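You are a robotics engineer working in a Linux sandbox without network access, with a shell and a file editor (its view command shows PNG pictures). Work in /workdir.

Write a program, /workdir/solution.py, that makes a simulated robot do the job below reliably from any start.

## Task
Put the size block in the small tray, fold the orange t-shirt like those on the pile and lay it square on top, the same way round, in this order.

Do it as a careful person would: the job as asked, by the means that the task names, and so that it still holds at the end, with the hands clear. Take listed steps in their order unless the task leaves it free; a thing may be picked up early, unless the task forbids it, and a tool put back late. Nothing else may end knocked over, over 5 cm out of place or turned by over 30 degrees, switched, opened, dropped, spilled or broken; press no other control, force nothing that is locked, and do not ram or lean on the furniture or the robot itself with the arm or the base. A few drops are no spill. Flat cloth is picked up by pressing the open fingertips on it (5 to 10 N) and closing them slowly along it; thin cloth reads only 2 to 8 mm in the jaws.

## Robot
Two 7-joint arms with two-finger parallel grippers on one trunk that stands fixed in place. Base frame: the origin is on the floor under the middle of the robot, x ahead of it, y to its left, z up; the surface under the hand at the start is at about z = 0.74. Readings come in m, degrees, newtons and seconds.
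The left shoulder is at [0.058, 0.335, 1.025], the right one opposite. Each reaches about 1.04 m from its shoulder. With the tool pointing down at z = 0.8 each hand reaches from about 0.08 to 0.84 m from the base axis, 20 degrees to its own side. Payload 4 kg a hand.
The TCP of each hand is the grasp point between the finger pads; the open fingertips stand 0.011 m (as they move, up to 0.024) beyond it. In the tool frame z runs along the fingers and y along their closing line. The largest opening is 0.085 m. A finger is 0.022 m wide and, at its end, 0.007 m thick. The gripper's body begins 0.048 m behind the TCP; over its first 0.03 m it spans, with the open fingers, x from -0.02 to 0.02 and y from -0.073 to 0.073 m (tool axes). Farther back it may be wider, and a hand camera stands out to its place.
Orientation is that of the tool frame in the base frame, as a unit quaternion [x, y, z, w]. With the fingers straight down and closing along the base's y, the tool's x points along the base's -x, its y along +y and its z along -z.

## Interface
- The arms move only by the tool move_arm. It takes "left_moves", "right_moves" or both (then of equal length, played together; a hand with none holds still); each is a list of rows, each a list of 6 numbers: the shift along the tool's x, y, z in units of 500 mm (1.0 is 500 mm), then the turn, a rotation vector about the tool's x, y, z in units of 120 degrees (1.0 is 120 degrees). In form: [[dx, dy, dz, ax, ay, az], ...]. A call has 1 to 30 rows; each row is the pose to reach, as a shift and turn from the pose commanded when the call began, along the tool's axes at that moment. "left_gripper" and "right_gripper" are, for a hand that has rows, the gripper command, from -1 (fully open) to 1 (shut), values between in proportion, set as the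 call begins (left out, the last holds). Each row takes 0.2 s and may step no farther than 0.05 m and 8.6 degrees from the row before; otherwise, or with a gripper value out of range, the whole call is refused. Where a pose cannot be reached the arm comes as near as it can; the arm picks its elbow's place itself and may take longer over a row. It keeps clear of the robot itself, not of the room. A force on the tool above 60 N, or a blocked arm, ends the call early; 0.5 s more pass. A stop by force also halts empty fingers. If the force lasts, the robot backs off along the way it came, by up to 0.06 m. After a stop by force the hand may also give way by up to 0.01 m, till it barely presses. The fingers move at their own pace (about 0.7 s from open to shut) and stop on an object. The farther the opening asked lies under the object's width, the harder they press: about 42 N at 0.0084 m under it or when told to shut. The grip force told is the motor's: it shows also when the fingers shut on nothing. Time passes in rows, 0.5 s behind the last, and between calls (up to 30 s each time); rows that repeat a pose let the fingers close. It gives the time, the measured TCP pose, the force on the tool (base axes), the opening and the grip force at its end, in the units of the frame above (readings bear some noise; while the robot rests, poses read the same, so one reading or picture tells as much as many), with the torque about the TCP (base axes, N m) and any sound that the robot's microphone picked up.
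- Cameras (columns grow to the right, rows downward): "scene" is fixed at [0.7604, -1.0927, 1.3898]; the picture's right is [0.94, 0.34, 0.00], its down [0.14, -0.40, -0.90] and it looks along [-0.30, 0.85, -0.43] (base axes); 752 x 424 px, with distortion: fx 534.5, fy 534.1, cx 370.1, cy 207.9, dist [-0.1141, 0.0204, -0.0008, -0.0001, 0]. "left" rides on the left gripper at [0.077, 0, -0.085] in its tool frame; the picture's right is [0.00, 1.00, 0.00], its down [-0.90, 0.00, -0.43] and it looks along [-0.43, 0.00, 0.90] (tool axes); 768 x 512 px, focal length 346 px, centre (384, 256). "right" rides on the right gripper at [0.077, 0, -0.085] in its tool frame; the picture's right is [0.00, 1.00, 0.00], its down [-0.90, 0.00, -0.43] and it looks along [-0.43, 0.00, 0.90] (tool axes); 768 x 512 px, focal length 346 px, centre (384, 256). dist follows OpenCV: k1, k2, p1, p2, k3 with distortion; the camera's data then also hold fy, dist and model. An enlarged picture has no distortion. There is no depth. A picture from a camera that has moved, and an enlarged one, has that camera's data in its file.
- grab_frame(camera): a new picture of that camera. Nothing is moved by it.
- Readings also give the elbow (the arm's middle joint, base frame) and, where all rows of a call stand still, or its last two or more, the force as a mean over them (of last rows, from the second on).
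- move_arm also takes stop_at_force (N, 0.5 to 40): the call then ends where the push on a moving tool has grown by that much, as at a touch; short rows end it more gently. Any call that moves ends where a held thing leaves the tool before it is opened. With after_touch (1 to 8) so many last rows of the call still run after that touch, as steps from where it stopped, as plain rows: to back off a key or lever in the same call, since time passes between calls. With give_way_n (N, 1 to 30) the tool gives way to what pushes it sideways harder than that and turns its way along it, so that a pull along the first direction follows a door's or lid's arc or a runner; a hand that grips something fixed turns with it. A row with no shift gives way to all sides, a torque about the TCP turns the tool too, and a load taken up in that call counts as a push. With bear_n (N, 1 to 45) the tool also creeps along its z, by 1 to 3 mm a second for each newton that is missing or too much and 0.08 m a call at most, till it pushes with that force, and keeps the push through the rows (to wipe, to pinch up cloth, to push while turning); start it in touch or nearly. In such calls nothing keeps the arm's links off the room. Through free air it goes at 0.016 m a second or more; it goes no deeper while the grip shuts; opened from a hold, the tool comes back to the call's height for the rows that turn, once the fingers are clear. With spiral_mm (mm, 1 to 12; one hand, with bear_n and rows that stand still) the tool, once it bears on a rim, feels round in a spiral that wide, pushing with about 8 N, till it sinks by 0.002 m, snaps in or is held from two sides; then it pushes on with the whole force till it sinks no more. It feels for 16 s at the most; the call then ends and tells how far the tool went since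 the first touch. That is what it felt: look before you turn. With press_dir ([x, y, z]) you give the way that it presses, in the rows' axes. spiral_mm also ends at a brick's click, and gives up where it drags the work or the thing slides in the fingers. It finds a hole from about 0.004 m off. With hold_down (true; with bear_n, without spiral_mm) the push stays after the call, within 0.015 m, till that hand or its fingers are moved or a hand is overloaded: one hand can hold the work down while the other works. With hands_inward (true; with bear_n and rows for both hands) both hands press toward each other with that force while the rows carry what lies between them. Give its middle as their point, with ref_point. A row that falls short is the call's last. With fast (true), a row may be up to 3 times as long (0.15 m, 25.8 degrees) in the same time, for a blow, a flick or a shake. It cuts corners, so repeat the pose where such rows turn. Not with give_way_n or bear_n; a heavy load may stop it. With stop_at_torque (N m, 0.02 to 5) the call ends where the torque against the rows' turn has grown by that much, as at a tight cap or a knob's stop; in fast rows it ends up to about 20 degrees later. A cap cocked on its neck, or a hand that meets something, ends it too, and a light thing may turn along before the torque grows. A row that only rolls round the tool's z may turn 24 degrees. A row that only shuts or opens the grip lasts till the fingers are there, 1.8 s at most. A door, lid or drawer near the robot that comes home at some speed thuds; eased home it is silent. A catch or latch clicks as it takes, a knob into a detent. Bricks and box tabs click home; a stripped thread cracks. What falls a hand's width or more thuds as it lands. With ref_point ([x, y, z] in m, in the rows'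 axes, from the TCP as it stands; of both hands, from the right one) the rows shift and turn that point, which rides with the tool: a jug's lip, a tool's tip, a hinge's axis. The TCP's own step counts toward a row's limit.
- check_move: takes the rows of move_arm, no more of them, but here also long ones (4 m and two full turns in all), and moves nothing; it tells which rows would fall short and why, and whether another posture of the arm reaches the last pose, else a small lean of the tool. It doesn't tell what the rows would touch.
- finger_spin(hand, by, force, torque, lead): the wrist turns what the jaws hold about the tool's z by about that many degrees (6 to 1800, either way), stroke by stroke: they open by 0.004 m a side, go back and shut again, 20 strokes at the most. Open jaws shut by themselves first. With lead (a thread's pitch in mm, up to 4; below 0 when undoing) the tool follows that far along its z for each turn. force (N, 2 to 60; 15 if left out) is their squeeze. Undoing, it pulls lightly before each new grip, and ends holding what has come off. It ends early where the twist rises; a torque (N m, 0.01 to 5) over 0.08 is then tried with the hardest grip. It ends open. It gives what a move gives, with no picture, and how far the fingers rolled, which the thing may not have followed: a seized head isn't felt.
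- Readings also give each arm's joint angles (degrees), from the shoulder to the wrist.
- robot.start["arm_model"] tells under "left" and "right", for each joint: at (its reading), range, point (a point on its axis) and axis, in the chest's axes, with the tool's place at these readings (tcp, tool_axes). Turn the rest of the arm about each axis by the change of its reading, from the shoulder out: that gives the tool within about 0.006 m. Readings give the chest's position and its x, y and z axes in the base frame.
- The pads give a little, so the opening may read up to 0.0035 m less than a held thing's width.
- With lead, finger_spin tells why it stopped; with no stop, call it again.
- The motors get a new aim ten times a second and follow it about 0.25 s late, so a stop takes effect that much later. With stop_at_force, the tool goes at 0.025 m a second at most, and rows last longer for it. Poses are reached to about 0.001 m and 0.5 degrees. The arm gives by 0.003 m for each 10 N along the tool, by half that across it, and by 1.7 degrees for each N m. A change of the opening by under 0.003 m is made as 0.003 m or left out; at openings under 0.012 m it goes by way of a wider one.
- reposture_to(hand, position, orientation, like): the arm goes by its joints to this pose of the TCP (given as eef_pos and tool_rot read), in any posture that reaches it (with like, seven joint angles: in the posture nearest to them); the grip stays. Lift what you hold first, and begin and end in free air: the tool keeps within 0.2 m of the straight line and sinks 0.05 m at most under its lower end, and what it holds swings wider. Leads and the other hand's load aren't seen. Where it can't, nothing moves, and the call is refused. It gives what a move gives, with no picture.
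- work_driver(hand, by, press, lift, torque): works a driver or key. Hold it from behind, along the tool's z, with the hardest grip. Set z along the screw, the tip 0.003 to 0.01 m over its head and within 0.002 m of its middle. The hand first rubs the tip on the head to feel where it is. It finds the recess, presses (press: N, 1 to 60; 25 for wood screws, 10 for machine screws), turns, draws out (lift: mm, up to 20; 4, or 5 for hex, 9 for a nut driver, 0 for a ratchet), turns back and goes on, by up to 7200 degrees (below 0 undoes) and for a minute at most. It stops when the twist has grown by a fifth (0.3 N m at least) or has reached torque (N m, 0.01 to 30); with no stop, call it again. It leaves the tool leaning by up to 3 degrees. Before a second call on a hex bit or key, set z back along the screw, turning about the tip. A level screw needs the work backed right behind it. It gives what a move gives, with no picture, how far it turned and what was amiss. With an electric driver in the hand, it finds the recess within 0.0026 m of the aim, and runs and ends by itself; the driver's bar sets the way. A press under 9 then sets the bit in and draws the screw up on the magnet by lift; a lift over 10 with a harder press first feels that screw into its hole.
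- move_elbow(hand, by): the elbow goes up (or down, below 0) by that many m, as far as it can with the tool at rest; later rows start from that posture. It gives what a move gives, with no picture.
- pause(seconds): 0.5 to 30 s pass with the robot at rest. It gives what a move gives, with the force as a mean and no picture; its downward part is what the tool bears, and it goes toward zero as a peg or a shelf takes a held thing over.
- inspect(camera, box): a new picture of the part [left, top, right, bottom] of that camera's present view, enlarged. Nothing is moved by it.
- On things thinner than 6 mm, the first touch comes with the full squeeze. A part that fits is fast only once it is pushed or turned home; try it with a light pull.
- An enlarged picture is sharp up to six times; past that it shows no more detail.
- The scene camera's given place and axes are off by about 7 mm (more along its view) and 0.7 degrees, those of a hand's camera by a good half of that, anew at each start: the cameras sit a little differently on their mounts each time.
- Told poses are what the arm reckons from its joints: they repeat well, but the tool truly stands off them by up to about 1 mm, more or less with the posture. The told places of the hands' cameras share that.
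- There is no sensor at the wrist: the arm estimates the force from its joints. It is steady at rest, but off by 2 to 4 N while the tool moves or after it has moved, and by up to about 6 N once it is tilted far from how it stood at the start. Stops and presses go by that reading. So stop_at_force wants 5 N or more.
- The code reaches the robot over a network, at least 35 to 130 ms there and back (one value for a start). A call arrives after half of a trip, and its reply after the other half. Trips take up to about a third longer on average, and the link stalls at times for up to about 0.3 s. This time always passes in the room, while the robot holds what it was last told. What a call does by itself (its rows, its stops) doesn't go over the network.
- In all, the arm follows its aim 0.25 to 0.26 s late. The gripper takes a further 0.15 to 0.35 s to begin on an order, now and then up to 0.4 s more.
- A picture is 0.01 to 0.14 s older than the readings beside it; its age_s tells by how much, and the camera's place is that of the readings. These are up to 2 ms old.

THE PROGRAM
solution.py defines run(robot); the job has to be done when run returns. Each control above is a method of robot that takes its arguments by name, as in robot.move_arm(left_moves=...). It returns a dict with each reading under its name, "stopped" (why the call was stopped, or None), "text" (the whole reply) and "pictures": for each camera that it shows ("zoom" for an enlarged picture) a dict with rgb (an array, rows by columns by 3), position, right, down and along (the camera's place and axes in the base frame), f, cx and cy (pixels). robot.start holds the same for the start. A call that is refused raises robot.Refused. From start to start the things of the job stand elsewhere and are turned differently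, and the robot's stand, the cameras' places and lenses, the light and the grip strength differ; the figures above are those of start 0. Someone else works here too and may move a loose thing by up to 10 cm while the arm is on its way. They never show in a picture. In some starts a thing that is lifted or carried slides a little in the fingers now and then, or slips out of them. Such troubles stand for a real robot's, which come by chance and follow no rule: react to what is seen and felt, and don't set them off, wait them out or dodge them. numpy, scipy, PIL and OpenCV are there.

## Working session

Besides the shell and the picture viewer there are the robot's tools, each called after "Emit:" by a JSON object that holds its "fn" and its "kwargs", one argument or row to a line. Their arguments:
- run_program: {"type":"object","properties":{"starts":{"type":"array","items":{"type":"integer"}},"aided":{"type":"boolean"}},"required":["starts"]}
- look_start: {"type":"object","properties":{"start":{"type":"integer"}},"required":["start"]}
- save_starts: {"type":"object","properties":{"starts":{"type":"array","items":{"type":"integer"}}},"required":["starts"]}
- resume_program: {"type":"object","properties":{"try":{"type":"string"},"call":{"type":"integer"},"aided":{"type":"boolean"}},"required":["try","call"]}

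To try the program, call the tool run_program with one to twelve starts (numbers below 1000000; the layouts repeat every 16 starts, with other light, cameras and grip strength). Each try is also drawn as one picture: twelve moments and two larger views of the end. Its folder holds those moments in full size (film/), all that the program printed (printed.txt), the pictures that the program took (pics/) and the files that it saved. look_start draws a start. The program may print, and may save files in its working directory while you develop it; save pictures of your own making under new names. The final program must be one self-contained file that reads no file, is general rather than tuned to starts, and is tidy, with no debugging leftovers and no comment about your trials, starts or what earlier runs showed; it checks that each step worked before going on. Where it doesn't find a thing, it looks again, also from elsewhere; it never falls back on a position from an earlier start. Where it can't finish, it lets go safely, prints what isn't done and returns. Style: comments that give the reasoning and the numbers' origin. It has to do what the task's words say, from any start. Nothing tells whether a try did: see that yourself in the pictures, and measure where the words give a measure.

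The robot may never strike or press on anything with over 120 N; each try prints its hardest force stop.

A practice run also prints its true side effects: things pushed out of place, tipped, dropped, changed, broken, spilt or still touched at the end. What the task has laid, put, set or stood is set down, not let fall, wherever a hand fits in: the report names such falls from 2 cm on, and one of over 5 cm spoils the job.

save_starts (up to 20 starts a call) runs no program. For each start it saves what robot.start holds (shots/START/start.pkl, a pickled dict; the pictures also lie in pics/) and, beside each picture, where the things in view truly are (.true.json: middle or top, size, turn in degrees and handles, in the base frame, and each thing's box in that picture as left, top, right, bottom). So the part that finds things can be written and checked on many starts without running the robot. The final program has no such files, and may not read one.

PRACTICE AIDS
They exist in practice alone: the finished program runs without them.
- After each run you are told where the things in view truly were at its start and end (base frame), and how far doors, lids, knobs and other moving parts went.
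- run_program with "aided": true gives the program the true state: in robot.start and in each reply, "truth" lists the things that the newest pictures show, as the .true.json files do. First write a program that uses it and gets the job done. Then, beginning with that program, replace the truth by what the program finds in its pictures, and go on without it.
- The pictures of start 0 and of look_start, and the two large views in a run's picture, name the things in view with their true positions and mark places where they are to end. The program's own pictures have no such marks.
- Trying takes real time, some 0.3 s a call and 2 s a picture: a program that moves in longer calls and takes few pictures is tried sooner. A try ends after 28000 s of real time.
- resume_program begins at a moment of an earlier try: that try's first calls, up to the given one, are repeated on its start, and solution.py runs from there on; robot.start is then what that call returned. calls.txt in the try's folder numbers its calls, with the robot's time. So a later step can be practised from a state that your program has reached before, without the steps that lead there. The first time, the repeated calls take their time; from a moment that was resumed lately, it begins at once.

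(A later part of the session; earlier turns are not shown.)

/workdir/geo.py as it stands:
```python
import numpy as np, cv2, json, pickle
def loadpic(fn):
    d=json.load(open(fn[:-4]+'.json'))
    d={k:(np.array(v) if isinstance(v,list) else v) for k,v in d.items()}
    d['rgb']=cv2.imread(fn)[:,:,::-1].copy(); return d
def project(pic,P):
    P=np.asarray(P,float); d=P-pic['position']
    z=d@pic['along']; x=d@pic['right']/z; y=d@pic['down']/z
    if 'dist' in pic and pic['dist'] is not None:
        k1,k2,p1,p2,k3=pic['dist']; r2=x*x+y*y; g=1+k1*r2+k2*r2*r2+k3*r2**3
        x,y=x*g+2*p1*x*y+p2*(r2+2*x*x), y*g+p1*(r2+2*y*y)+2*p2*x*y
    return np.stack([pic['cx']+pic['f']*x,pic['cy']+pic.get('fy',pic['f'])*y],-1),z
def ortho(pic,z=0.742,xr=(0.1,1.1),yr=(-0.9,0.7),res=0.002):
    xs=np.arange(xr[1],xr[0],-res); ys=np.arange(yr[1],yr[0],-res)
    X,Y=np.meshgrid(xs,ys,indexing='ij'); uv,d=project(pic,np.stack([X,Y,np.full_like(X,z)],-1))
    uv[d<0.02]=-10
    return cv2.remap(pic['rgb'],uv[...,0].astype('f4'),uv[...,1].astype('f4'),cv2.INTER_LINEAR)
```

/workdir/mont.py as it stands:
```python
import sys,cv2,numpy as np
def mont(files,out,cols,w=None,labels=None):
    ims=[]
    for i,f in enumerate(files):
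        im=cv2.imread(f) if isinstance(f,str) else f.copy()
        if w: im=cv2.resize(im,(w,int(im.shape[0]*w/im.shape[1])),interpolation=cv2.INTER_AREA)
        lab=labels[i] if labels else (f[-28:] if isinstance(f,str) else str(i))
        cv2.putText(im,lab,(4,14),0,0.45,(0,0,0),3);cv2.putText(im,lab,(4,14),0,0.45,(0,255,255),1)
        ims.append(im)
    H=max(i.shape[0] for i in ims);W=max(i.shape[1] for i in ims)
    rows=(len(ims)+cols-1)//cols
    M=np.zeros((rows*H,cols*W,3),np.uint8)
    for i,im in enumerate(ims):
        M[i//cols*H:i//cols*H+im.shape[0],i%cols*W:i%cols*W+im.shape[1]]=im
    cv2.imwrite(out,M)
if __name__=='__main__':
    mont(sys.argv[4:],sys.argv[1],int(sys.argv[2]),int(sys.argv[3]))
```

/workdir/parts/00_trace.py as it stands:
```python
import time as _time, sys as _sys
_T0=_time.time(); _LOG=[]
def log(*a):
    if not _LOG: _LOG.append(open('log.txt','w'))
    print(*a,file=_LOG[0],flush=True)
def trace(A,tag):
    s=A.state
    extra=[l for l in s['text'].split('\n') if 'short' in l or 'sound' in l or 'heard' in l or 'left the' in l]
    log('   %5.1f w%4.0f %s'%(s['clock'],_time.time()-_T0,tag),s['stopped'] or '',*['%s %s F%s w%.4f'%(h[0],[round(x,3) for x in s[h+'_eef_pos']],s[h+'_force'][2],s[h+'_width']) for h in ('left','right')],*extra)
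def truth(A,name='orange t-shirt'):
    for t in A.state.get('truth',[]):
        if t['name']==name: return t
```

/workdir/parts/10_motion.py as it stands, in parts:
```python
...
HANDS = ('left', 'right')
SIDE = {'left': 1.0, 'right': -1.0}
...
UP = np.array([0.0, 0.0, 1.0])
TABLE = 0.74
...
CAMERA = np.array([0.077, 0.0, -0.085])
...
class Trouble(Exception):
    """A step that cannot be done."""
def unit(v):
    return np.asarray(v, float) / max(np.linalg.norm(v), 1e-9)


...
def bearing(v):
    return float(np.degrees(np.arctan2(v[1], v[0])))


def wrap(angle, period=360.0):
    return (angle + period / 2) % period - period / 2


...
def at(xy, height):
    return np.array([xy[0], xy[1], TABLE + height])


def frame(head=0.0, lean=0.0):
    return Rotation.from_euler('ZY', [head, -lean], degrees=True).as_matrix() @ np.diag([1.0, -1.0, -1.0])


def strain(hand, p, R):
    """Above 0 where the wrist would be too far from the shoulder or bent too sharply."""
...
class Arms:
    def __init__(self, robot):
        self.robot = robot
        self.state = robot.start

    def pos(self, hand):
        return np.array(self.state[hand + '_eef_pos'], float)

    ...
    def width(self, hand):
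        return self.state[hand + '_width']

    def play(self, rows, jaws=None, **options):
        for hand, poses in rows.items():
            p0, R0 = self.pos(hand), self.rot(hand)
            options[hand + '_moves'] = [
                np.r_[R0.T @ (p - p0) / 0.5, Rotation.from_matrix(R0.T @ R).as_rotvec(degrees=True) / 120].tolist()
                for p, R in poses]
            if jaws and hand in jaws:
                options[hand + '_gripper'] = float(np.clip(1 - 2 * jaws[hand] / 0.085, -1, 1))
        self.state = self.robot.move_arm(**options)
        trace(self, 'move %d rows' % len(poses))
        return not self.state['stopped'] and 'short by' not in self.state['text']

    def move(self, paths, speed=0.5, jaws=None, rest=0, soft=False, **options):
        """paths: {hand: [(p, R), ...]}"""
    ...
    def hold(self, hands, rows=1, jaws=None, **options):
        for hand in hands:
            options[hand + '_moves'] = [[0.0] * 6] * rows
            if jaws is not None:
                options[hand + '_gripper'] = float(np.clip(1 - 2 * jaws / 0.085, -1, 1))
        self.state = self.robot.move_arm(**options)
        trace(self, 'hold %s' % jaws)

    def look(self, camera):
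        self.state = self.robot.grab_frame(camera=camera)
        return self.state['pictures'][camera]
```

View /workdir/v/a.png

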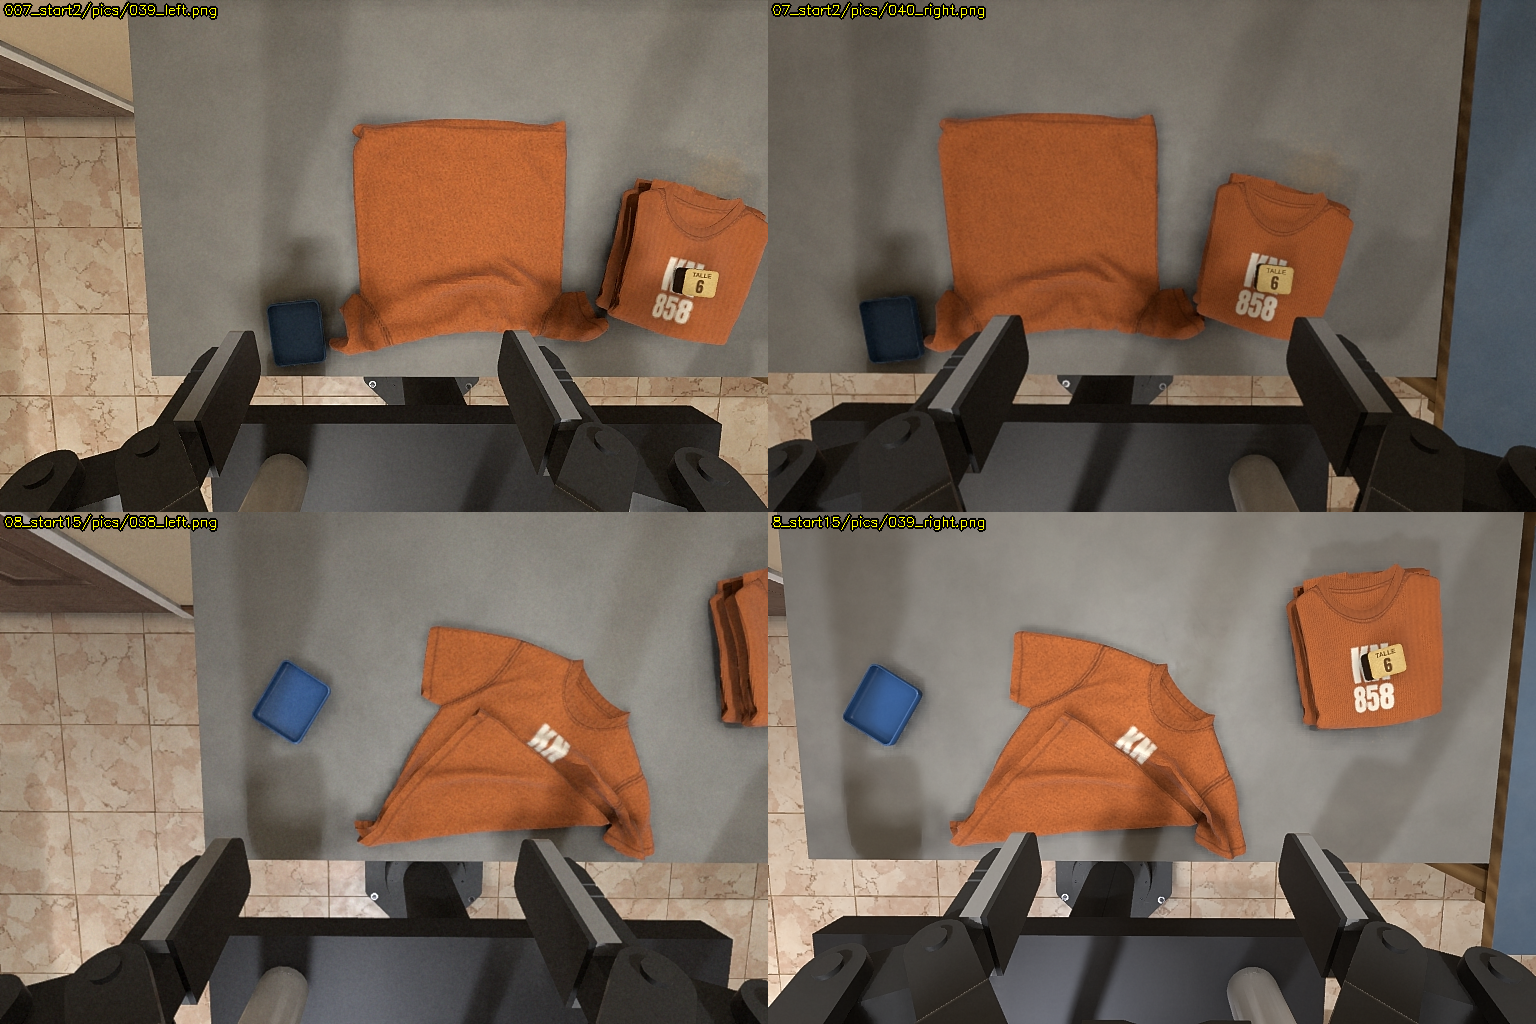

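```bash
cd /workdir; cat > parts/20_sight.py <<'E'


CELL = 0.002
FAR, LEFT = 1.12, 0.75
GRID = np.stack(np.meshgrid(FAR - CELL * np.arange(520), LEFT - CELL * np.arange(850), indexing='ij'), -1)


def cells(xy):
    """(column, row) in the table map."""
    xy = np.asarray(xy, float)
    return np.stack([LEFT - xy[..., 1], FAR - xy[..., 0]], -1) / CELL


def metres(cr):
    cr = np.asarray(cr, float)
    return np.stack([FAR - CELL * cr[..., 1], LEFT - CELL * cr[..., 0]], -1)


def sample(layer, xy):
    c = cells(xy)
    return ndimage.map_coordinates(layer, [c[..., 1], c[..., 0]], order=1, mode='nearest')


def disc(radius):
    n = 2 * int(round(radius / CELL)) + 1
    return cv2.getStructuringElement(cv2.MORPH_ELLIPSE, (n, n))


def grown(mask, by):
    return (cv2.dilate if by > 0 else cv2.erode)(mask.astype(np.uint8), disc(abs(by))) > 0


def filled(polygon):
    return cv2.fillPoly(np.zeros(GRID.shape[:2], np.uint8), [np.round(cells(polygon) * 8).astype(np.int32)], 1, shift=3) > 0


def blobs(mask, least):
    n, labels, stats, _ = cv2.connectedComponentsWithStats(mask.astype(np.uint8))
    order = 1 + np.argsort(-stats[1:, cv2.CC_STAT_AREA])
    return [labels == k for k in order if stats[k, cv2.CC_STAT_AREA] * CELL ** 2 >= least]


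def outside(mask):
    """Signed distance to the mask's outline, above 0 outside."""
    m = mask.astype(np.uint8)
    d = cv2.distanceTransform(1 - m, cv2.DIST_L2, 5) - cv2.distanceTransform(m, cv2.DIST_L2, 5)
    return (d - 0.5 * np.sign(d)) * CELL


def outline(mask):
    found = cv2.findContours(mask.astype(np.uint8), cv2.RETR_EXTERNAL, cv2.CHAIN_APPROX_NONE)[0]
    return metres(max(found, key=len)[:, 0])


class View:
    def __init__(self, picture):
        self.eye = np.array(picture['position'], float)
        self.axes = np.array([picture['right'], picture['down'], picture['along']], float)
        self.f, self.middle = float(picture['f']), np.array([picture['cx'], picture['cy']], float)
        self.rgb = np.asarray(picture['rgb'])[..., :3].astype(np.float32)

    def pixels(self, points):
        local = (points - self.eye) @ self.axes.T
        return self.middle + self.f * local[..., :2] / np.maximum(local[..., 2:], 1e-3)

    def plan(self, image, height):
        uv = self.pixels(np.dstack([GRID, np.full(GRID.shape[:2], TABLE + height)])).astype(np.float32)
        return cv2.remap(image, np.clip(uv, -9, 2000), None, cv2.INTER_LINEAR)
E
cat > t1.py <<'E'
exec(open('parts/10_motion.py').read()+open('parts/20_sight.py').read())
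from geo import loadpic
from mont import mont
import glob
ims=[]
for f in sorted(glob.glob('runs/008_start15/pics/*png'))[-2:]+sorted(glob.glob('runs/007_start2/pics/*png'))[-2:]:
    v=View(loadpic(f)); o=v.plan(v.rgb,0.004).astype(np.uint8)[:,:,::-1]
    a=cells([0.8,0.3]).astype(int); o=cv2.resize(o[a[1]:a[1]+270,a[0]:a[0]+330],None,fx=2.5,fy=2.5,interpolation=cv2.INTER_CUBIC)
    for i in range(0,900,125): cv2.line(o,(i,0),(i,900),(255,255,255)); cv2.line(o,(0,i),(900,i),(255,255,255))
    ims.append(o)
mont(ims,'v/a.png',2)
E
python t1.py
```

```text
(no output)
```

View /workdir/v/a.png

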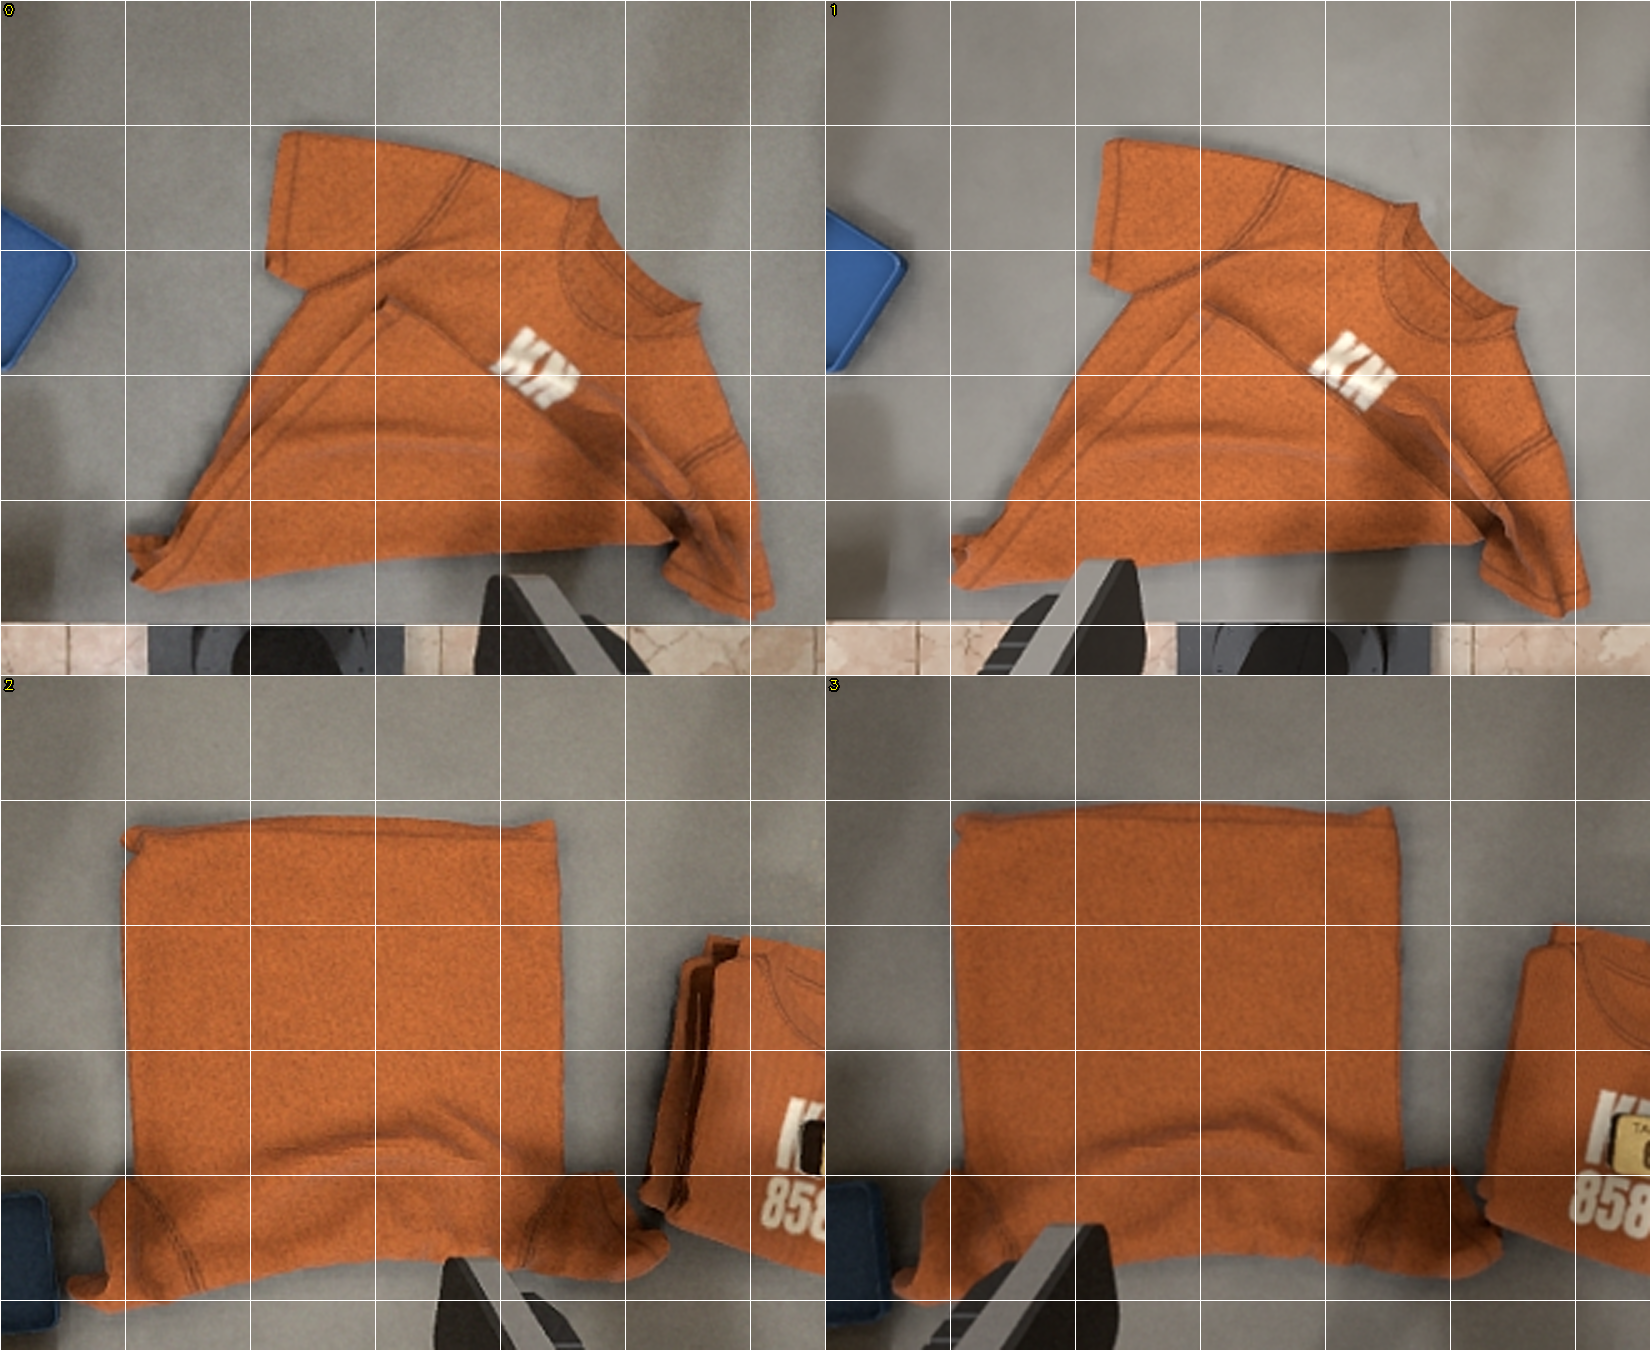

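```bash
cd /workdir; sed -i "s/^POSTURE = .*/POSTURE = [-11, 13, -56, 68, 24, 89, -40]/" parts/10_motion.py; cat > parts/30_hands.py <<'E'


TIPS = 0.024
JAWS = 0.04


def stance(hand, xy, edge, slack=45.0, prefer=None, height=TIPS):
    """(head, lean) for a pinch at xy whose jaws close across an edge of that bearing."""
    prefer = -30.0 * SIDE[hand] if prefer is None else prefer
    best = None
    for off in np.arange(-slack, slack + 1, 7.5):
        for head in (wrap(edge + off), wrap(edge + off + 180)):
            if not -150 <= head * SIDE[hand] <= 100:
                continue
            for lean in range(0, 70, 5):
                if strain(hand, at(xy, height), frame(head, lean)) <= 0:
                    cost = abs(off) + 0.7 * lean + 0.08 * abs(head - prefer)
                    if best is None or cost < best[0]:
                        best = cost, head, lean
                    break
    if best is None:
        raise Trouble('a place on the table is out of reach')
    return best[1:]


def pinch(arms, grips, jaws=JAWS, thick=0.004, force=7):
    """grips: {hand: (xy, R)}"""
    hands = list(grips)
    arms.move({h: [(at(xy, 0.09), R), (at(xy, TIPS + thick + 0.003), R)] for h, (xy, R) in grips.items()},
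              jaws={h: jaws for h in hands})
    press = unit(sum(R.T @ -UP for _, R in grips.values())).tolist()
    arms.hold(hands, rows=5, bear_n=force, press_dir=press)
    snap(arms)
    arms.hold(hands, jaws=0.0, bear_n=force, press_dir=press)
    snap(arms)
    return all(arms.width(h) > 0.001 for h in hands)


def release(arms, hands, jaws=0.025):
    arms.hold(hands, jaws=jaws)
    arms.move({h: [(arms.pos(h) + 0.07 * UP, None)] for h in hands}, speed=0.2)
E
cat > parts/x0.py <<'E'
SNAP=[True]
def zoom(A,c,size=0.25):
    pic=A.robot.grab_frame(camera='scene')['pictures']['scene'] if 'sc' not in A.__dict__ else A.sc
    A.sc=pic; v=View(pic); uv=v.pixels(np.array(c,float)); r=v.f*size/np.linalg.norm(np.array(c)-v.eye)/2
    H,W=pic['rgb'].shape[:2]
    u=np.clip(uv[0],r*1.3,W-r*1.3); w=np.clip(uv[1],r,H-r)
    try: A.robot.inspect(camera='scene',box=[int(u-r*1.3),int(w-r),int(u+r*1.3),int(w+r)])
    except Exception as e: log('zoom',e)
def snap(A):
    if SNAP[0]:
        for h in HANDS:
            if A.pos(h)[2]<0.87: A.look(h)
def survey(A,x,y,z=1.3):
    R=frame(0,20)
    A.move({h:[(np.array([x,y+0.13*SIDE[h],z])-R@CAMERA,R)] for h in HANDS},jaws={h:0.085 for h in HANDS},speed=0.65)
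    A.look('left'); A.look('right'); log(truth(A))
E
cat > parts/x1.py <<'E'
def run(robot):
    A=Arms(robot)
    o=np.array([0.8-252/1250,0.3-644/1250]); eu=np.array([0.714,0.700]); ev=np.array([-0.700,0.714])
    U=0.17; V=0.063; sl=33
    g={}
    for h in HANDS:
        s=SIDE[h]; t=s*eu*np.cos(np.radians(sl))+ev*np.sin(np.radians(sl)); n=-s*eu*np.sin(np.radians(sl))+ev*np.cos(np.radians(sl))
        xy=o+s*U*eu+V*ev+0.008*n
        hd,ln=stance(h,xy,bearing(t),prefer=-90*s); log(h,xy,hd,ln); g[h]=(xy,frame(hd,ln))
    pinch(A,g)
    yc=-0.06; xe=0.30+0.04+V; half=U-0.008
    A.move({h:[(at(g[h][0],0.10),None),(at((xe+0.25,yc+half*SIDE[h]),0.48),frame(-90*SIDE[h])),(at((xe+0.48,yc+half*SIDE[h]),0.48),frame(-90*SIDE[h]))] for h in HANDS},speed=0.3,soft=True)
    A.look('scene'); A.look('left')
    A.move({h:[(at((xe+d,yc+half*SIDE[h]),z),frame(-a*SIDE[h])) for d,z,a in ((0.38,0.39,90),(0.12,0.12,90),(0.025,0.033,120),(0,0.028,120))] for h in HANDS},speed=0.2)
    A.look('scene'); snap(A)
    release(A,HANDS)
    survey(A,0.56,yc)
E
cat parts/00_trace.py parts/10_motion.py parts/20_sight.py parts/30_hands.py parts/x0.py parts/x1.py > solution.py; tail -2 runs/008_start15/calls.txt
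```

```text
29 63.2 s grab_frame
30 63.3 s grab_frame
```

Emit:
{"fn": "resume_program", "kwargs": {
  "try": "008_start15",
  "call": 30,
  "aided": true
}}

```text
start 15: the program crashed; ended at 68 s after 3 calls; force stops 0; side effects: tee is still touched; picture: runs/009_start15/film.png
truly, at the start (base frame, m): size block middle [0.629, -0.484, 0.811], turned -74.0 degrees; tee dish top [0.568, 0.302, 0.744], turned -32.0 degrees; orange t-shirt middle [0.584, -0.053, 0.773], its own corners (two of the hem, then the upper outer ends) [[0.544, -0.085, 0.775], [0.543, -0.06, 0.741], [0.606, -0.018, 0.741], [0.563, -0.171, 0.751]], the middle of its top edge [0.64, -0.082, 0.742], 18% lying open; small tray middle [0.568, 0.302, 0.748], turned -32.0 degrees; folded orange t-shirt middle [0.654, -0.477, 0.792], turned -82.0 degrees; folded orange t-shirt middle [0.66, -0.477, 0.771], turned -81.0 degrees; folded orange t-shirt middle [0.665, -0.471, 0.75], turned -83.0 degrees
truly, at the end (base frame, m): size block middle [0.629, -0.484, 0.811], turned -74.0 degrees; tee dish top [0.568, 0.302, 0.744], turned -32.0 degrees; orange t-shirt middle [0.467, -0.059, 0.746], its own corners (two of the hem, then the upper outer ends) [[0.365, 0.2, 0.742], [0.559, -0.001, 0.756], [0.331, -0.311, 0.741], [0.69, 0.067, 0.747]], the middle of its top edge [0.587, -0.2, 0.742], 64% lying open; folded orange t-shirt middle [0.654, -0.477, 0.792], turned -82.0 degrees; folded orange t-shirt middle [0.665, -0.471, 0.75], turned -83.0 degrees; folded orange t-shirt middle [0.66, -0.477, 0.771], turned -81.0 degrees; small tray middle [0.568, 0.302, 0.748], turned -32.0 degrees
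Traceback (most recent call last):
  File "solution.py", line 292, in run
    pinch(A,g)
    ~~~~~^^^^^
  File "solution.py", line 258, in pinch
    snap(arms)
    ~~~~^^^^^^
  File "solution.py", line 278, in snap
    if A.pos(h)[2]<0.87: A.look(h)
       ~~~~~^^^
  File "solution.py", line 97, in pos
    return np.array(self.state[hand + '_eef_pos'], float)
                    ~~~~~~~~~~^^^^^^^^^^^^^^^^^^^
KeyError: 'right_eef_pos'
```

```bash
cd /workdir; cat > lastrun.sh <<'E'
d=${1:-$(ls -d runs/* | tail -1)}; cut -c1-${4:-230} $d/log.txt; python mont.py v/a.png ${2:-4} ${3:-480} $(ls $d/pics/*.png | tail -n +2)
E
sh lastrun.sh
```

```text
left [ 0.66787247 -0.04947749] -102.56726640985795 15
right [ 0.43133442 -0.28137754] 11.432733590142078 0
    66.0 w  42 move 6 rows  l [0.666, -0.05, 0.768] F-1.0 w0.0403 r [0.431, -0.282, 0.771] F-0.7 w0.0395
    67.6 w  55 hold None  l [0.669, -0.051, 0.767] F6.7 w0.0407 r [0.429, -0.281, 0.764] F8.4 w0.0403
```

View /workdir/v/a.png

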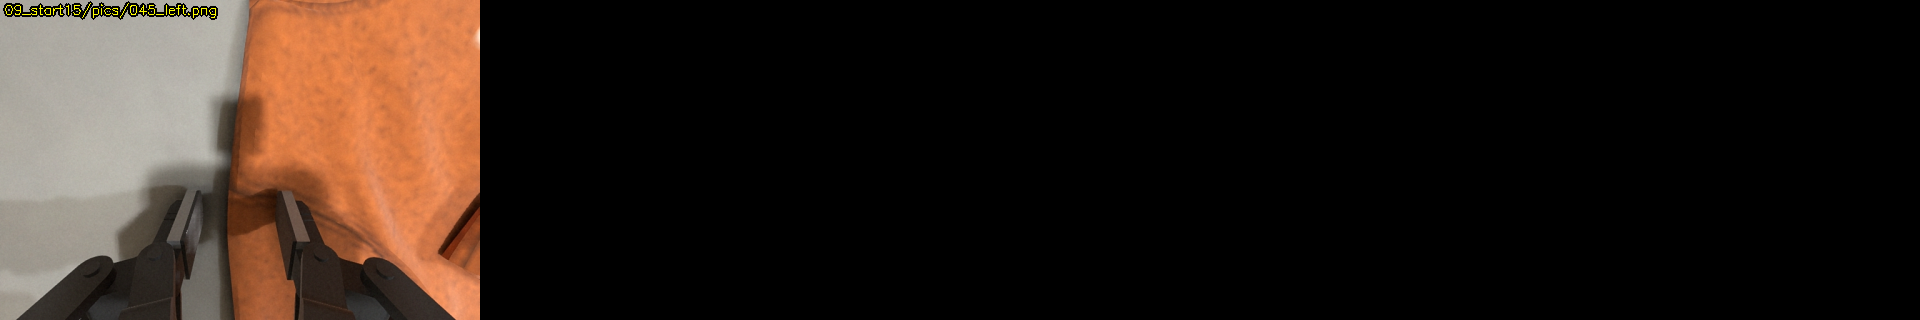

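```bash
cd /workdir; python - <<'E'
s=open('parts/10_motion.py').read()
s=s.replace("self.state = robot.start","self.state = dict(robot.start)")
s=s.replace("self.state = self.robot.move_arm(**options)","self.state.update(self.robot.move_arm(**options))")
s=s.replace("self.state = self.robot.grab_frame(camera=camera)","self.state.update(self.robot.grab_frame(camera=camera))")
open('parts/10_motion.py','w').write(s)
E
cat > mk.sh <<'E'
cat parts/00_trace.py parts/10_motion.py parts/20_sight.py parts/30_hands.py parts/x0.py parts/${1:-x1}.py > solution.py; python -m py_compile solution.py
E
sed -i 's/def run(robot):\n    A=Arms(robot)/&/; s/    A=Arms(robot)$/    A=Arms(robot); A.hold(HANDS) if "left_eef_pos" not in A.state or "right_eef_pos" not in A.state else 0/' parts/x1.py; sh mk.sh
```

```text
(no output)
```

Emit:
{"fn": "resume_program", "kwargs": {
  "try": "008_start15",
  "call": 30,
  "aided": true
}}

```text
start 15: the program ran to its end; ended at 84 s after 19 calls; force stops 0; side effects: none; picture: runs/010_start15/film.png
truly, at the start (base frame, m): size block middle [0.629, -0.484, 0.811], turned -74.0 degrees; tee dish top [0.568, 0.302, 0.744], turned -32.0 degrees; orange t-shirt middle [0.584, -0.053, 0.773], its own corners (two of the hem, then the upper outer ends) [[0.544, -0.085, 0.775], [0.543, -0.06, 0.741], [0.606, -0.018, 0.741], [0.563, -0.171, 0.751]], the middle of its top edge [0.64, -0.082, 0.742], 18% lying open; small tray middle [0.568, 0.302, 0.748], turned -32.0 degrees; folded orange t-shirt middle [0.654, -0.477, 0.792], turned -82.0 degrees; folded orange t-shirt middle [0.66, -0.477, 0.771], turned -81.0 degrees; folded orange t-shirt middle [0.665, -0.471, 0.75], turned -83.0 degrees
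truly, at the end (base frame, m): size block middle [0.629, -0.484, 0.811], turned -74.0 degrees; tee dish top [0.568, 0.302, 0.744], turned -32.0 degrees; orange t-shirt middle [0.568, -0.052, 0.745], its own corners (two of the hem, then the upper outer ends) [[0.813, 0.129, 0.742], [0.807, -0.203, 0.742], [0.449, -0.267, 0.741], [0.466, 0.112, 0.749]], the middle of its top edge [0.365, -0.051, 0.742], 89% lying open
```

```bash
cd /workdir; sh lastrun.sh
```

```text
left [ 0.66787247 -0.04947749] -102.56726640985795 15
right [ 0.43133442 -0.28137754] 11.432733590142078 0
    66.0 w   7 move 6 rows  l [0.667, -0.05, 0.769] F-1.7 w0.0403 r [0.43, -0.281, 0.771] F-0.6 w0.0399
    67.6 w  17 hold None  l [0.668, -0.05, 0.767] F6.6 w0.0407 r [0.43, -0.281, 0.764] F7.3 w0.0403
    69.2 w  33 hold 0.0  l [0.667, -0.051, 0.768] F8.5 w0.0023 r [0.429, -0.28, 0.766] F7.0 w0.0023
    73.7 w  78 move 17 rows  l [0.883, 0.102, 1.215] F2.2 w0.0023 r [0.885, -0.222, 1.215] F-0.3 w0.0023
    78.5 w 120 move 20 rows  l [0.402, 0.101, 0.77] F3.3 w0.0023 r [0.404, -0.223, 0.768] F2.8 w0.0023
    80.0 w 136 hold 0.025  l [0.402, 0.101, 0.768] F0.7 w0.0251 r [0.404, -0.222, 0.767] F0.5 w0.0251
    81.0 w 143 move 2 rows  l [0.402, 0.102, 0.839] F0.4 w0.0251 r [0.404, -0.222, 0.837] F0.4 w0.0251
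    83.3 w 146 move 7 rows  l [0.517, 0.069, 1.194] F1.0 w0.0851 r [0.518, -0.19, 1.193] F0.0 w0.0847
{'name': 'orange t-shirt', 'centre': [0.568, -0.052, 0.745], 'corners': [[0.397, 0.118, 0.749], [0.437, -0.282, 0.746], [0.812, -0.212, 0.745], [0.813, 0.129, 0.742]], 'top_z': 0.771, 'own_corners': [[0.813, 0.129, 0.742], [0.807,
```

View /workdir/v/a.png

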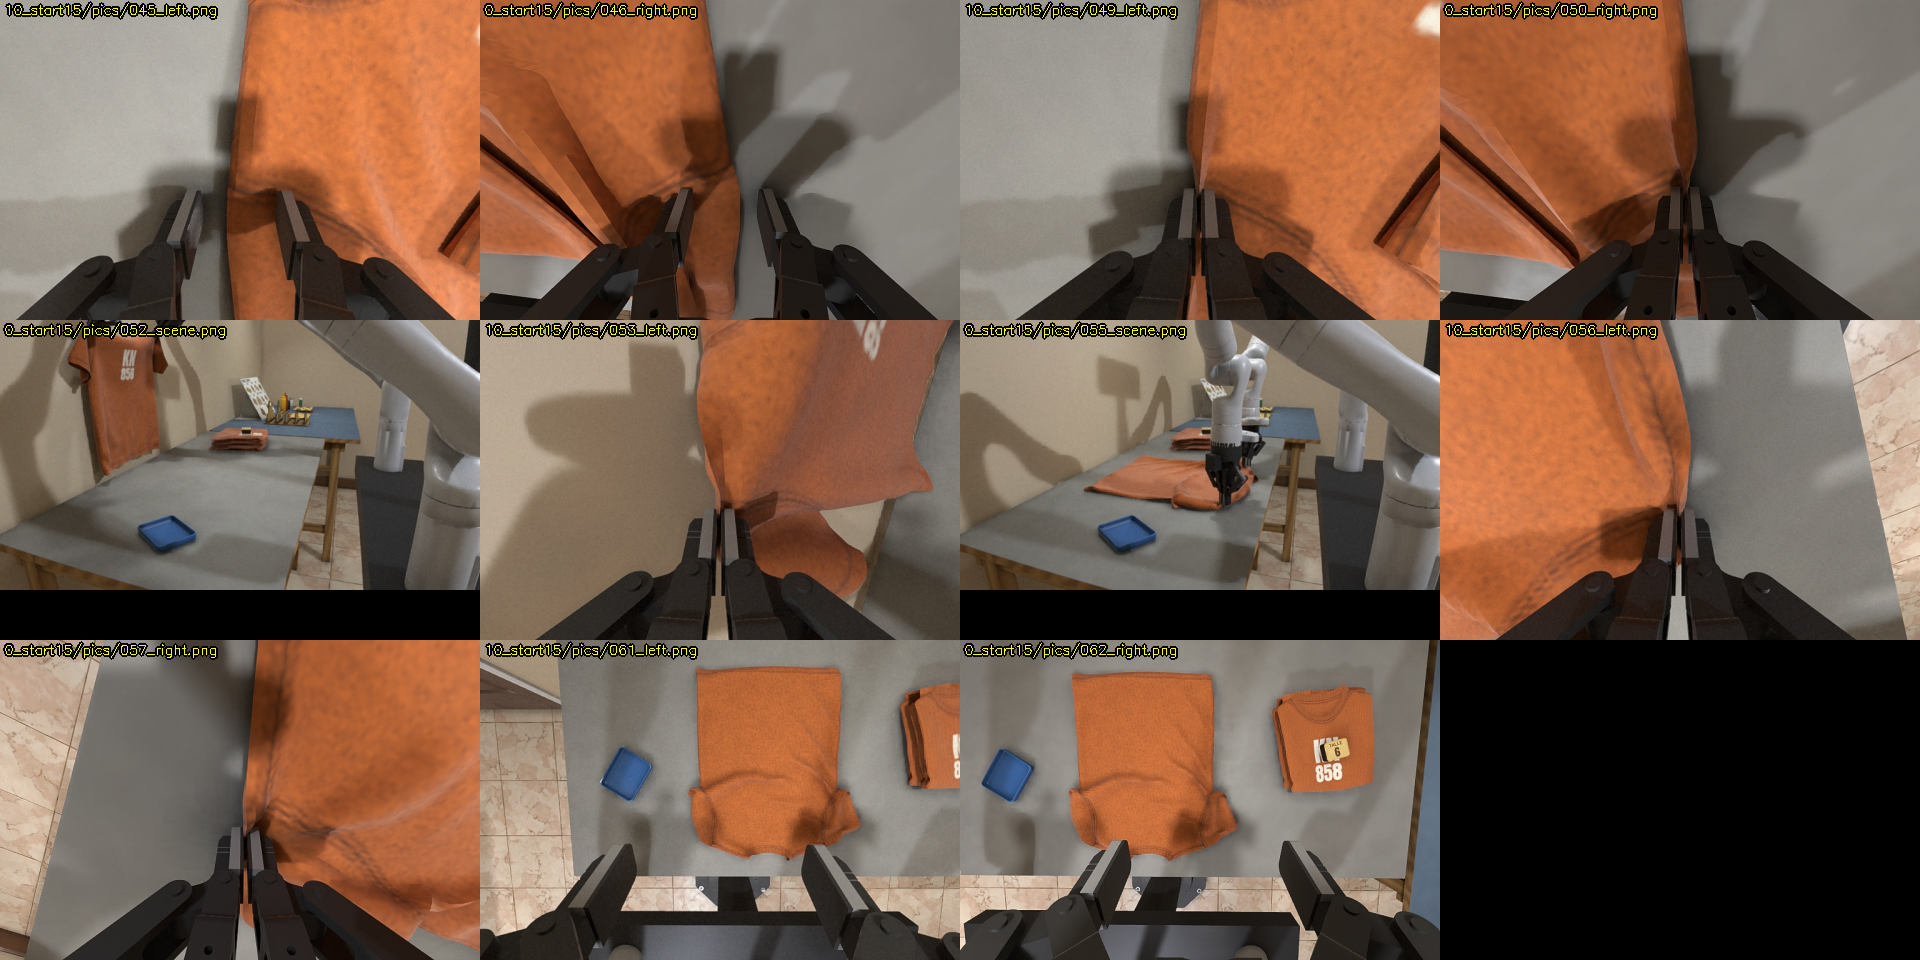

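```bash
cd /workdir; cat > ort.py <<'E'
import sys,glob
exec(open('/workdir/parts/10_motion.py').read()+open('/workdir/parts/20_sight.py').read())
from geo import loadpic
from mont import mont
def ort(f,x1=0.95,y1=0.35,w=0.8,h=0.7,k=2.0,z=0.004):
    v=View(loadpic(f)); n=1/CELL*k
    X,Y=np.meshgrid(x1-np.arange(int(h*n))/n,y1-np.arange(int(w*n))/n,indexing='ij')
    uv=v.pixels(np.dstack([X,Y,X*0+TABLE+z])).astype('f4')
    o=cv2.remap(v.rgb,np.clip(uv,-9,2000),None,cv2.INTER_CUBIC).clip(0,255).astype(np.uint8)[:,:,::-1].copy()
    for x in np.arange(0,1.2,0.1):
        for y in np.arange(-0.9,0.9,0.1):
            cv2.drawMarker(o,(int(round((y1-y)*n)),int(round((x1-x)*n))),(255,255,255),cv2.MARKER_CROSS,7)
    return o
if __name__=='__main__':
    a=sys.argv; x1,y1,w,h,k=map(float,a[1].split(','))
    mont([ort(f,x1,y1,w,h,k) for f in a[3:]],'/workdir/v/a.png',int(a[2]),labels=[f[5:] for f in a[3:]])
E
python ort.py 0.9,0.3,0.7,0.6,2.4 2 runs/010_start15/pics/06[12]*.png
```

```text
(no output)
```

View /workdir/v/a.png

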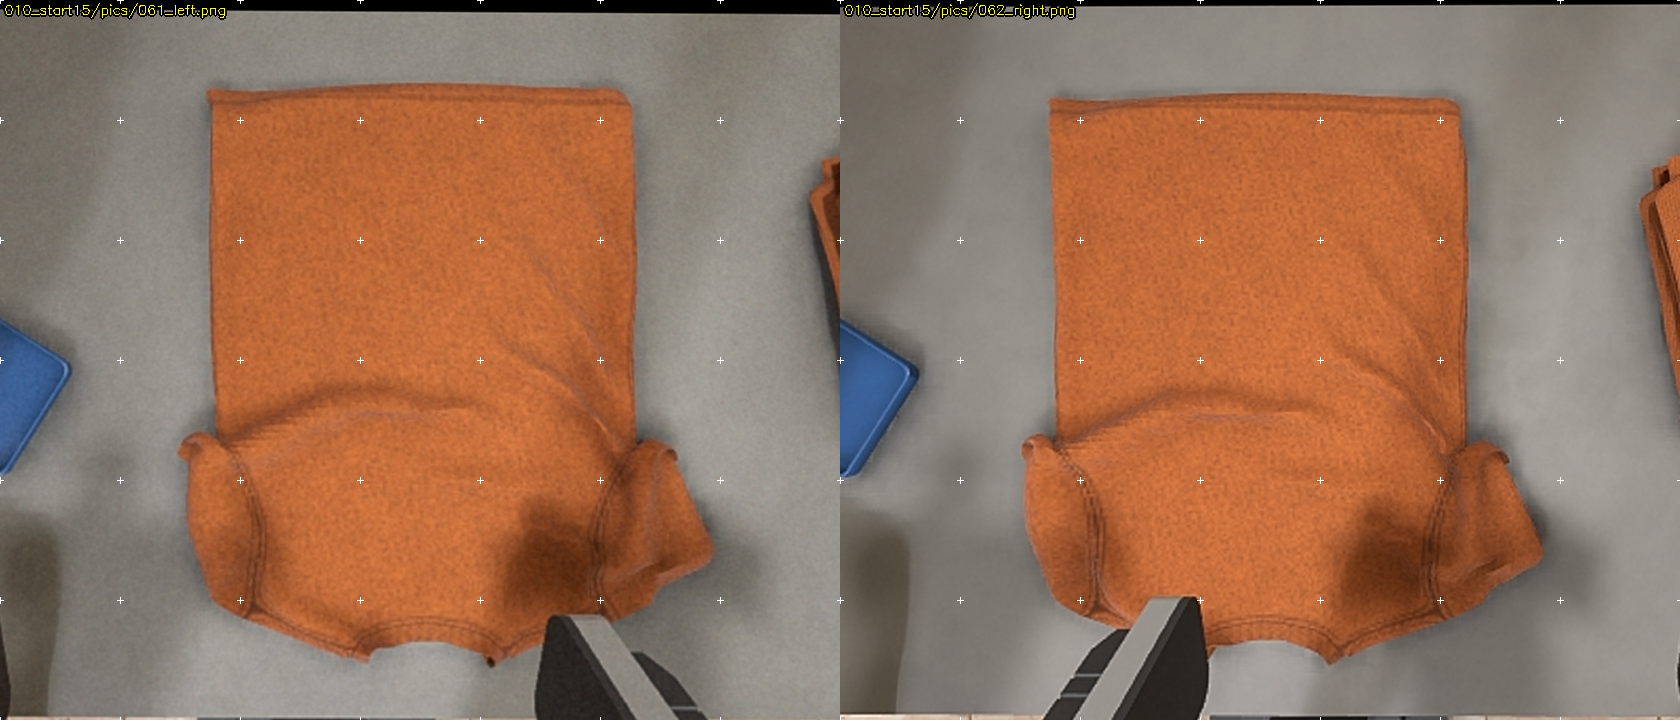

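```bash
cd /workdir; cat > parts/x1.py <<'E'
def lay_test(A,U,V,sl,hang,end,lift=0.48,slack=0.008):
    SNAP[0]=False
    o=np.array([0.8-252/1250,0.3-644/1250]); eu=np.array([0.714,0.700]); ev=np.array([-0.700,0.714])
    g={}
    for h in HANDS:
        s=SIDE[h]; t=s*eu*np.cos(np.radians(sl))+ev*np.sin(np.radians(sl)); n=-s*eu*np.sin(np.radians(sl))+ev*np.cos(np.radians(sl))
        xy=o+s*U*eu+V*ev+0.008*n
        hd,ln=stance(h,xy,bearing(t),prefer=-90*s); log(h,xy,hd,ln); g[h]=(xy,frame(hd,ln))
    pinch(A,g)
    yc=-0.06; xe=0.30+0.04+V; half=U-slack; L=0.487-V
    A.move({h:[(at(g[h][0],0.10),None),(at((xe+0.25,yc+half*SIDE[h]),L+0.05),frame(-hang*SIDE[h])),(at((xe+L+0.05,yc+half*SIDE[h]),L+0.05),frame(-hang*SIDE[h]))] for h in HANDS},speed=0.3,soft=True)
    A.look('scene')
    A.move({h:[(at((xe+d,yc+half*SIDE[h]),z),frame(-a*SIDE[h])) for d,z,a in ((L-0.05,L-0.035,hang),(0.14,0.14,hang))] for h in HANDS},speed=0.2)
    zoom(A,(xe+0.14,yc,0.85),0.4)
    A.move({h:[(at((xe+d,yc+half*SIDE[h]),z),frame(-a*SIDE[h])) for d,z,a in ((0.025,0.033,end),(0,0.028,end))] for h in HANDS},speed=0.2)
    release(A,HANDS)
    survey(A,0.56,yc)
def run(robot):
    A=Arms(robot)
    lay_test(A,*VARIANT)
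E
sh mk.sh; echo "VARIANT=(0.215,0.093,38,90,110)" >> solution.py
```

```text
(no output)
```

Emit:
{"fn": "resume_program", "kwargs": {
  "try": "008_start15",
  "call": 30
}}

```text
start 15: the program ran to its end; ended at 86 s after 14 calls; force stops 0; side effects: none; picture: runs/011_start15/film.png
truly, at the start (base frame, m): size block middle [0.629, -0.484, 0.811], turned -74.0 degrees; tee dish top [0.568, 0.302, 0.744], turned -32.0 degrees; orange t-shirt middle [0.584, -0.053, 0.773], its own corners (two of the hem, then the upper outer ends) [[0.544, -0.085, 0.775], [0.543, -0.06, 0.741], [0.606, -0.018, 0.741], [0.563, -0.171, 0.751]], the middle of its top edge [0.64, -0.082, 0.742], 18% lying open; small tray middle [0.568, 0.302, 0.748], turned -32.0 degrees; folded orange t-shirt middle [0.654, -0.477, 0.792], turned -82.0 degrees; folded orange t-shirt middle [0.66, -0.477, 0.771], turned -81.0 degrees; folded orange t-shirt middle [0.665, -0.471, 0.75], turned -83.0 degrees
truly, at the end (base frame, m): size block middle [0.629, -0.484, 0.811], turned -74.0 degrees; tee dish top [0.568, 0.302, 0.744], turned -32.0 degrees; orange t-shirt middle [0.575, -0.064, 0.745], its own corners (two of the hem, then the upper outer ends) [[0.817, 0.109, 0.743], [0.81, -0.238, 0.742], [0.461, -0.311, 0.76], [0.47, 0.199, 0.753]], the middle of its top edge [0.473, -0.061, 0.746], 86% lying open
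```

```bash
cd /workdir; sh mk.sh; echo "VARIANT=(0.17,0.063,33,145,130)" >> solution.py
```

```text
(no output)
```

Emit:
{"fn": "resume_program", "kwargs": {
  "try": "008_start15",
  "call": 30
}}

```text
start 15: the program ran to its end; ended at 86 s after 14 calls; force stops 0; side effects: none; picture: runs/012_start15/film.png
truly, at the start (base frame, m): size block middle [0.629, -0.484, 0.811], turned -74.0 degrees; tee dish top [0.568, 0.302, 0.744], turned -32.0 degrees; orange t-shirt middle [0.584, -0.053, 0.773], its own corners (two of the hem, then the upper outer ends) [[0.544, -0.085, 0.775], [0.543, -0.06, 0.741], [0.606, -0.018, 0.741], [0.563, -0.171, 0.751]], the middle of its top edge [0.64, -0.082, 0.742], 18% lying open; small tray middle [0.568, 0.302, 0.748], turned -32.0 degrees; folded orange t-shirt middle [0.654, -0.477, 0.792], turned -82.0 degrees; folded orange t-shirt middle [0.66, -0.477, 0.771], turned -81.0 degrees; folded orange t-shirt middle [0.665, -0.471, 0.75], turned -83.0 degrees
truly, at the end (base frame, m): size block middle [0.629, -0.484, 0.811], turned -74.0 degrees; tee dish top [0.568, 0.302, 0.744], turned -32.0 degrees; orange t-shirt middle [0.569, -0.049, 0.744], its own corners (two of the hem, then the upper outer ends) [[0.809, 0.121, 0.748], [0.81, -0.196, 0.743], [0.443, -0.303, 0.748], [0.464, 0.203, 0.753]], the middle of its top edge [0.364, -0.051, 0.742], 94% lying open
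```

```bash
cd /workdir; for r in 011 012; do grep -E "short|Force|force" runs/${r}_start15/log.txt | cut -c1-300; done; python mont.py v/a.png 3 620 $(for r in 011 012; do ls runs/${r}_start15/pics/*_scene.png | head -1; ls runs/${r}_start15/pics/*zoom.png; ls runs/${r}_start15/pics/*left.png | tail -1; done)
```

```text
(no output)
```

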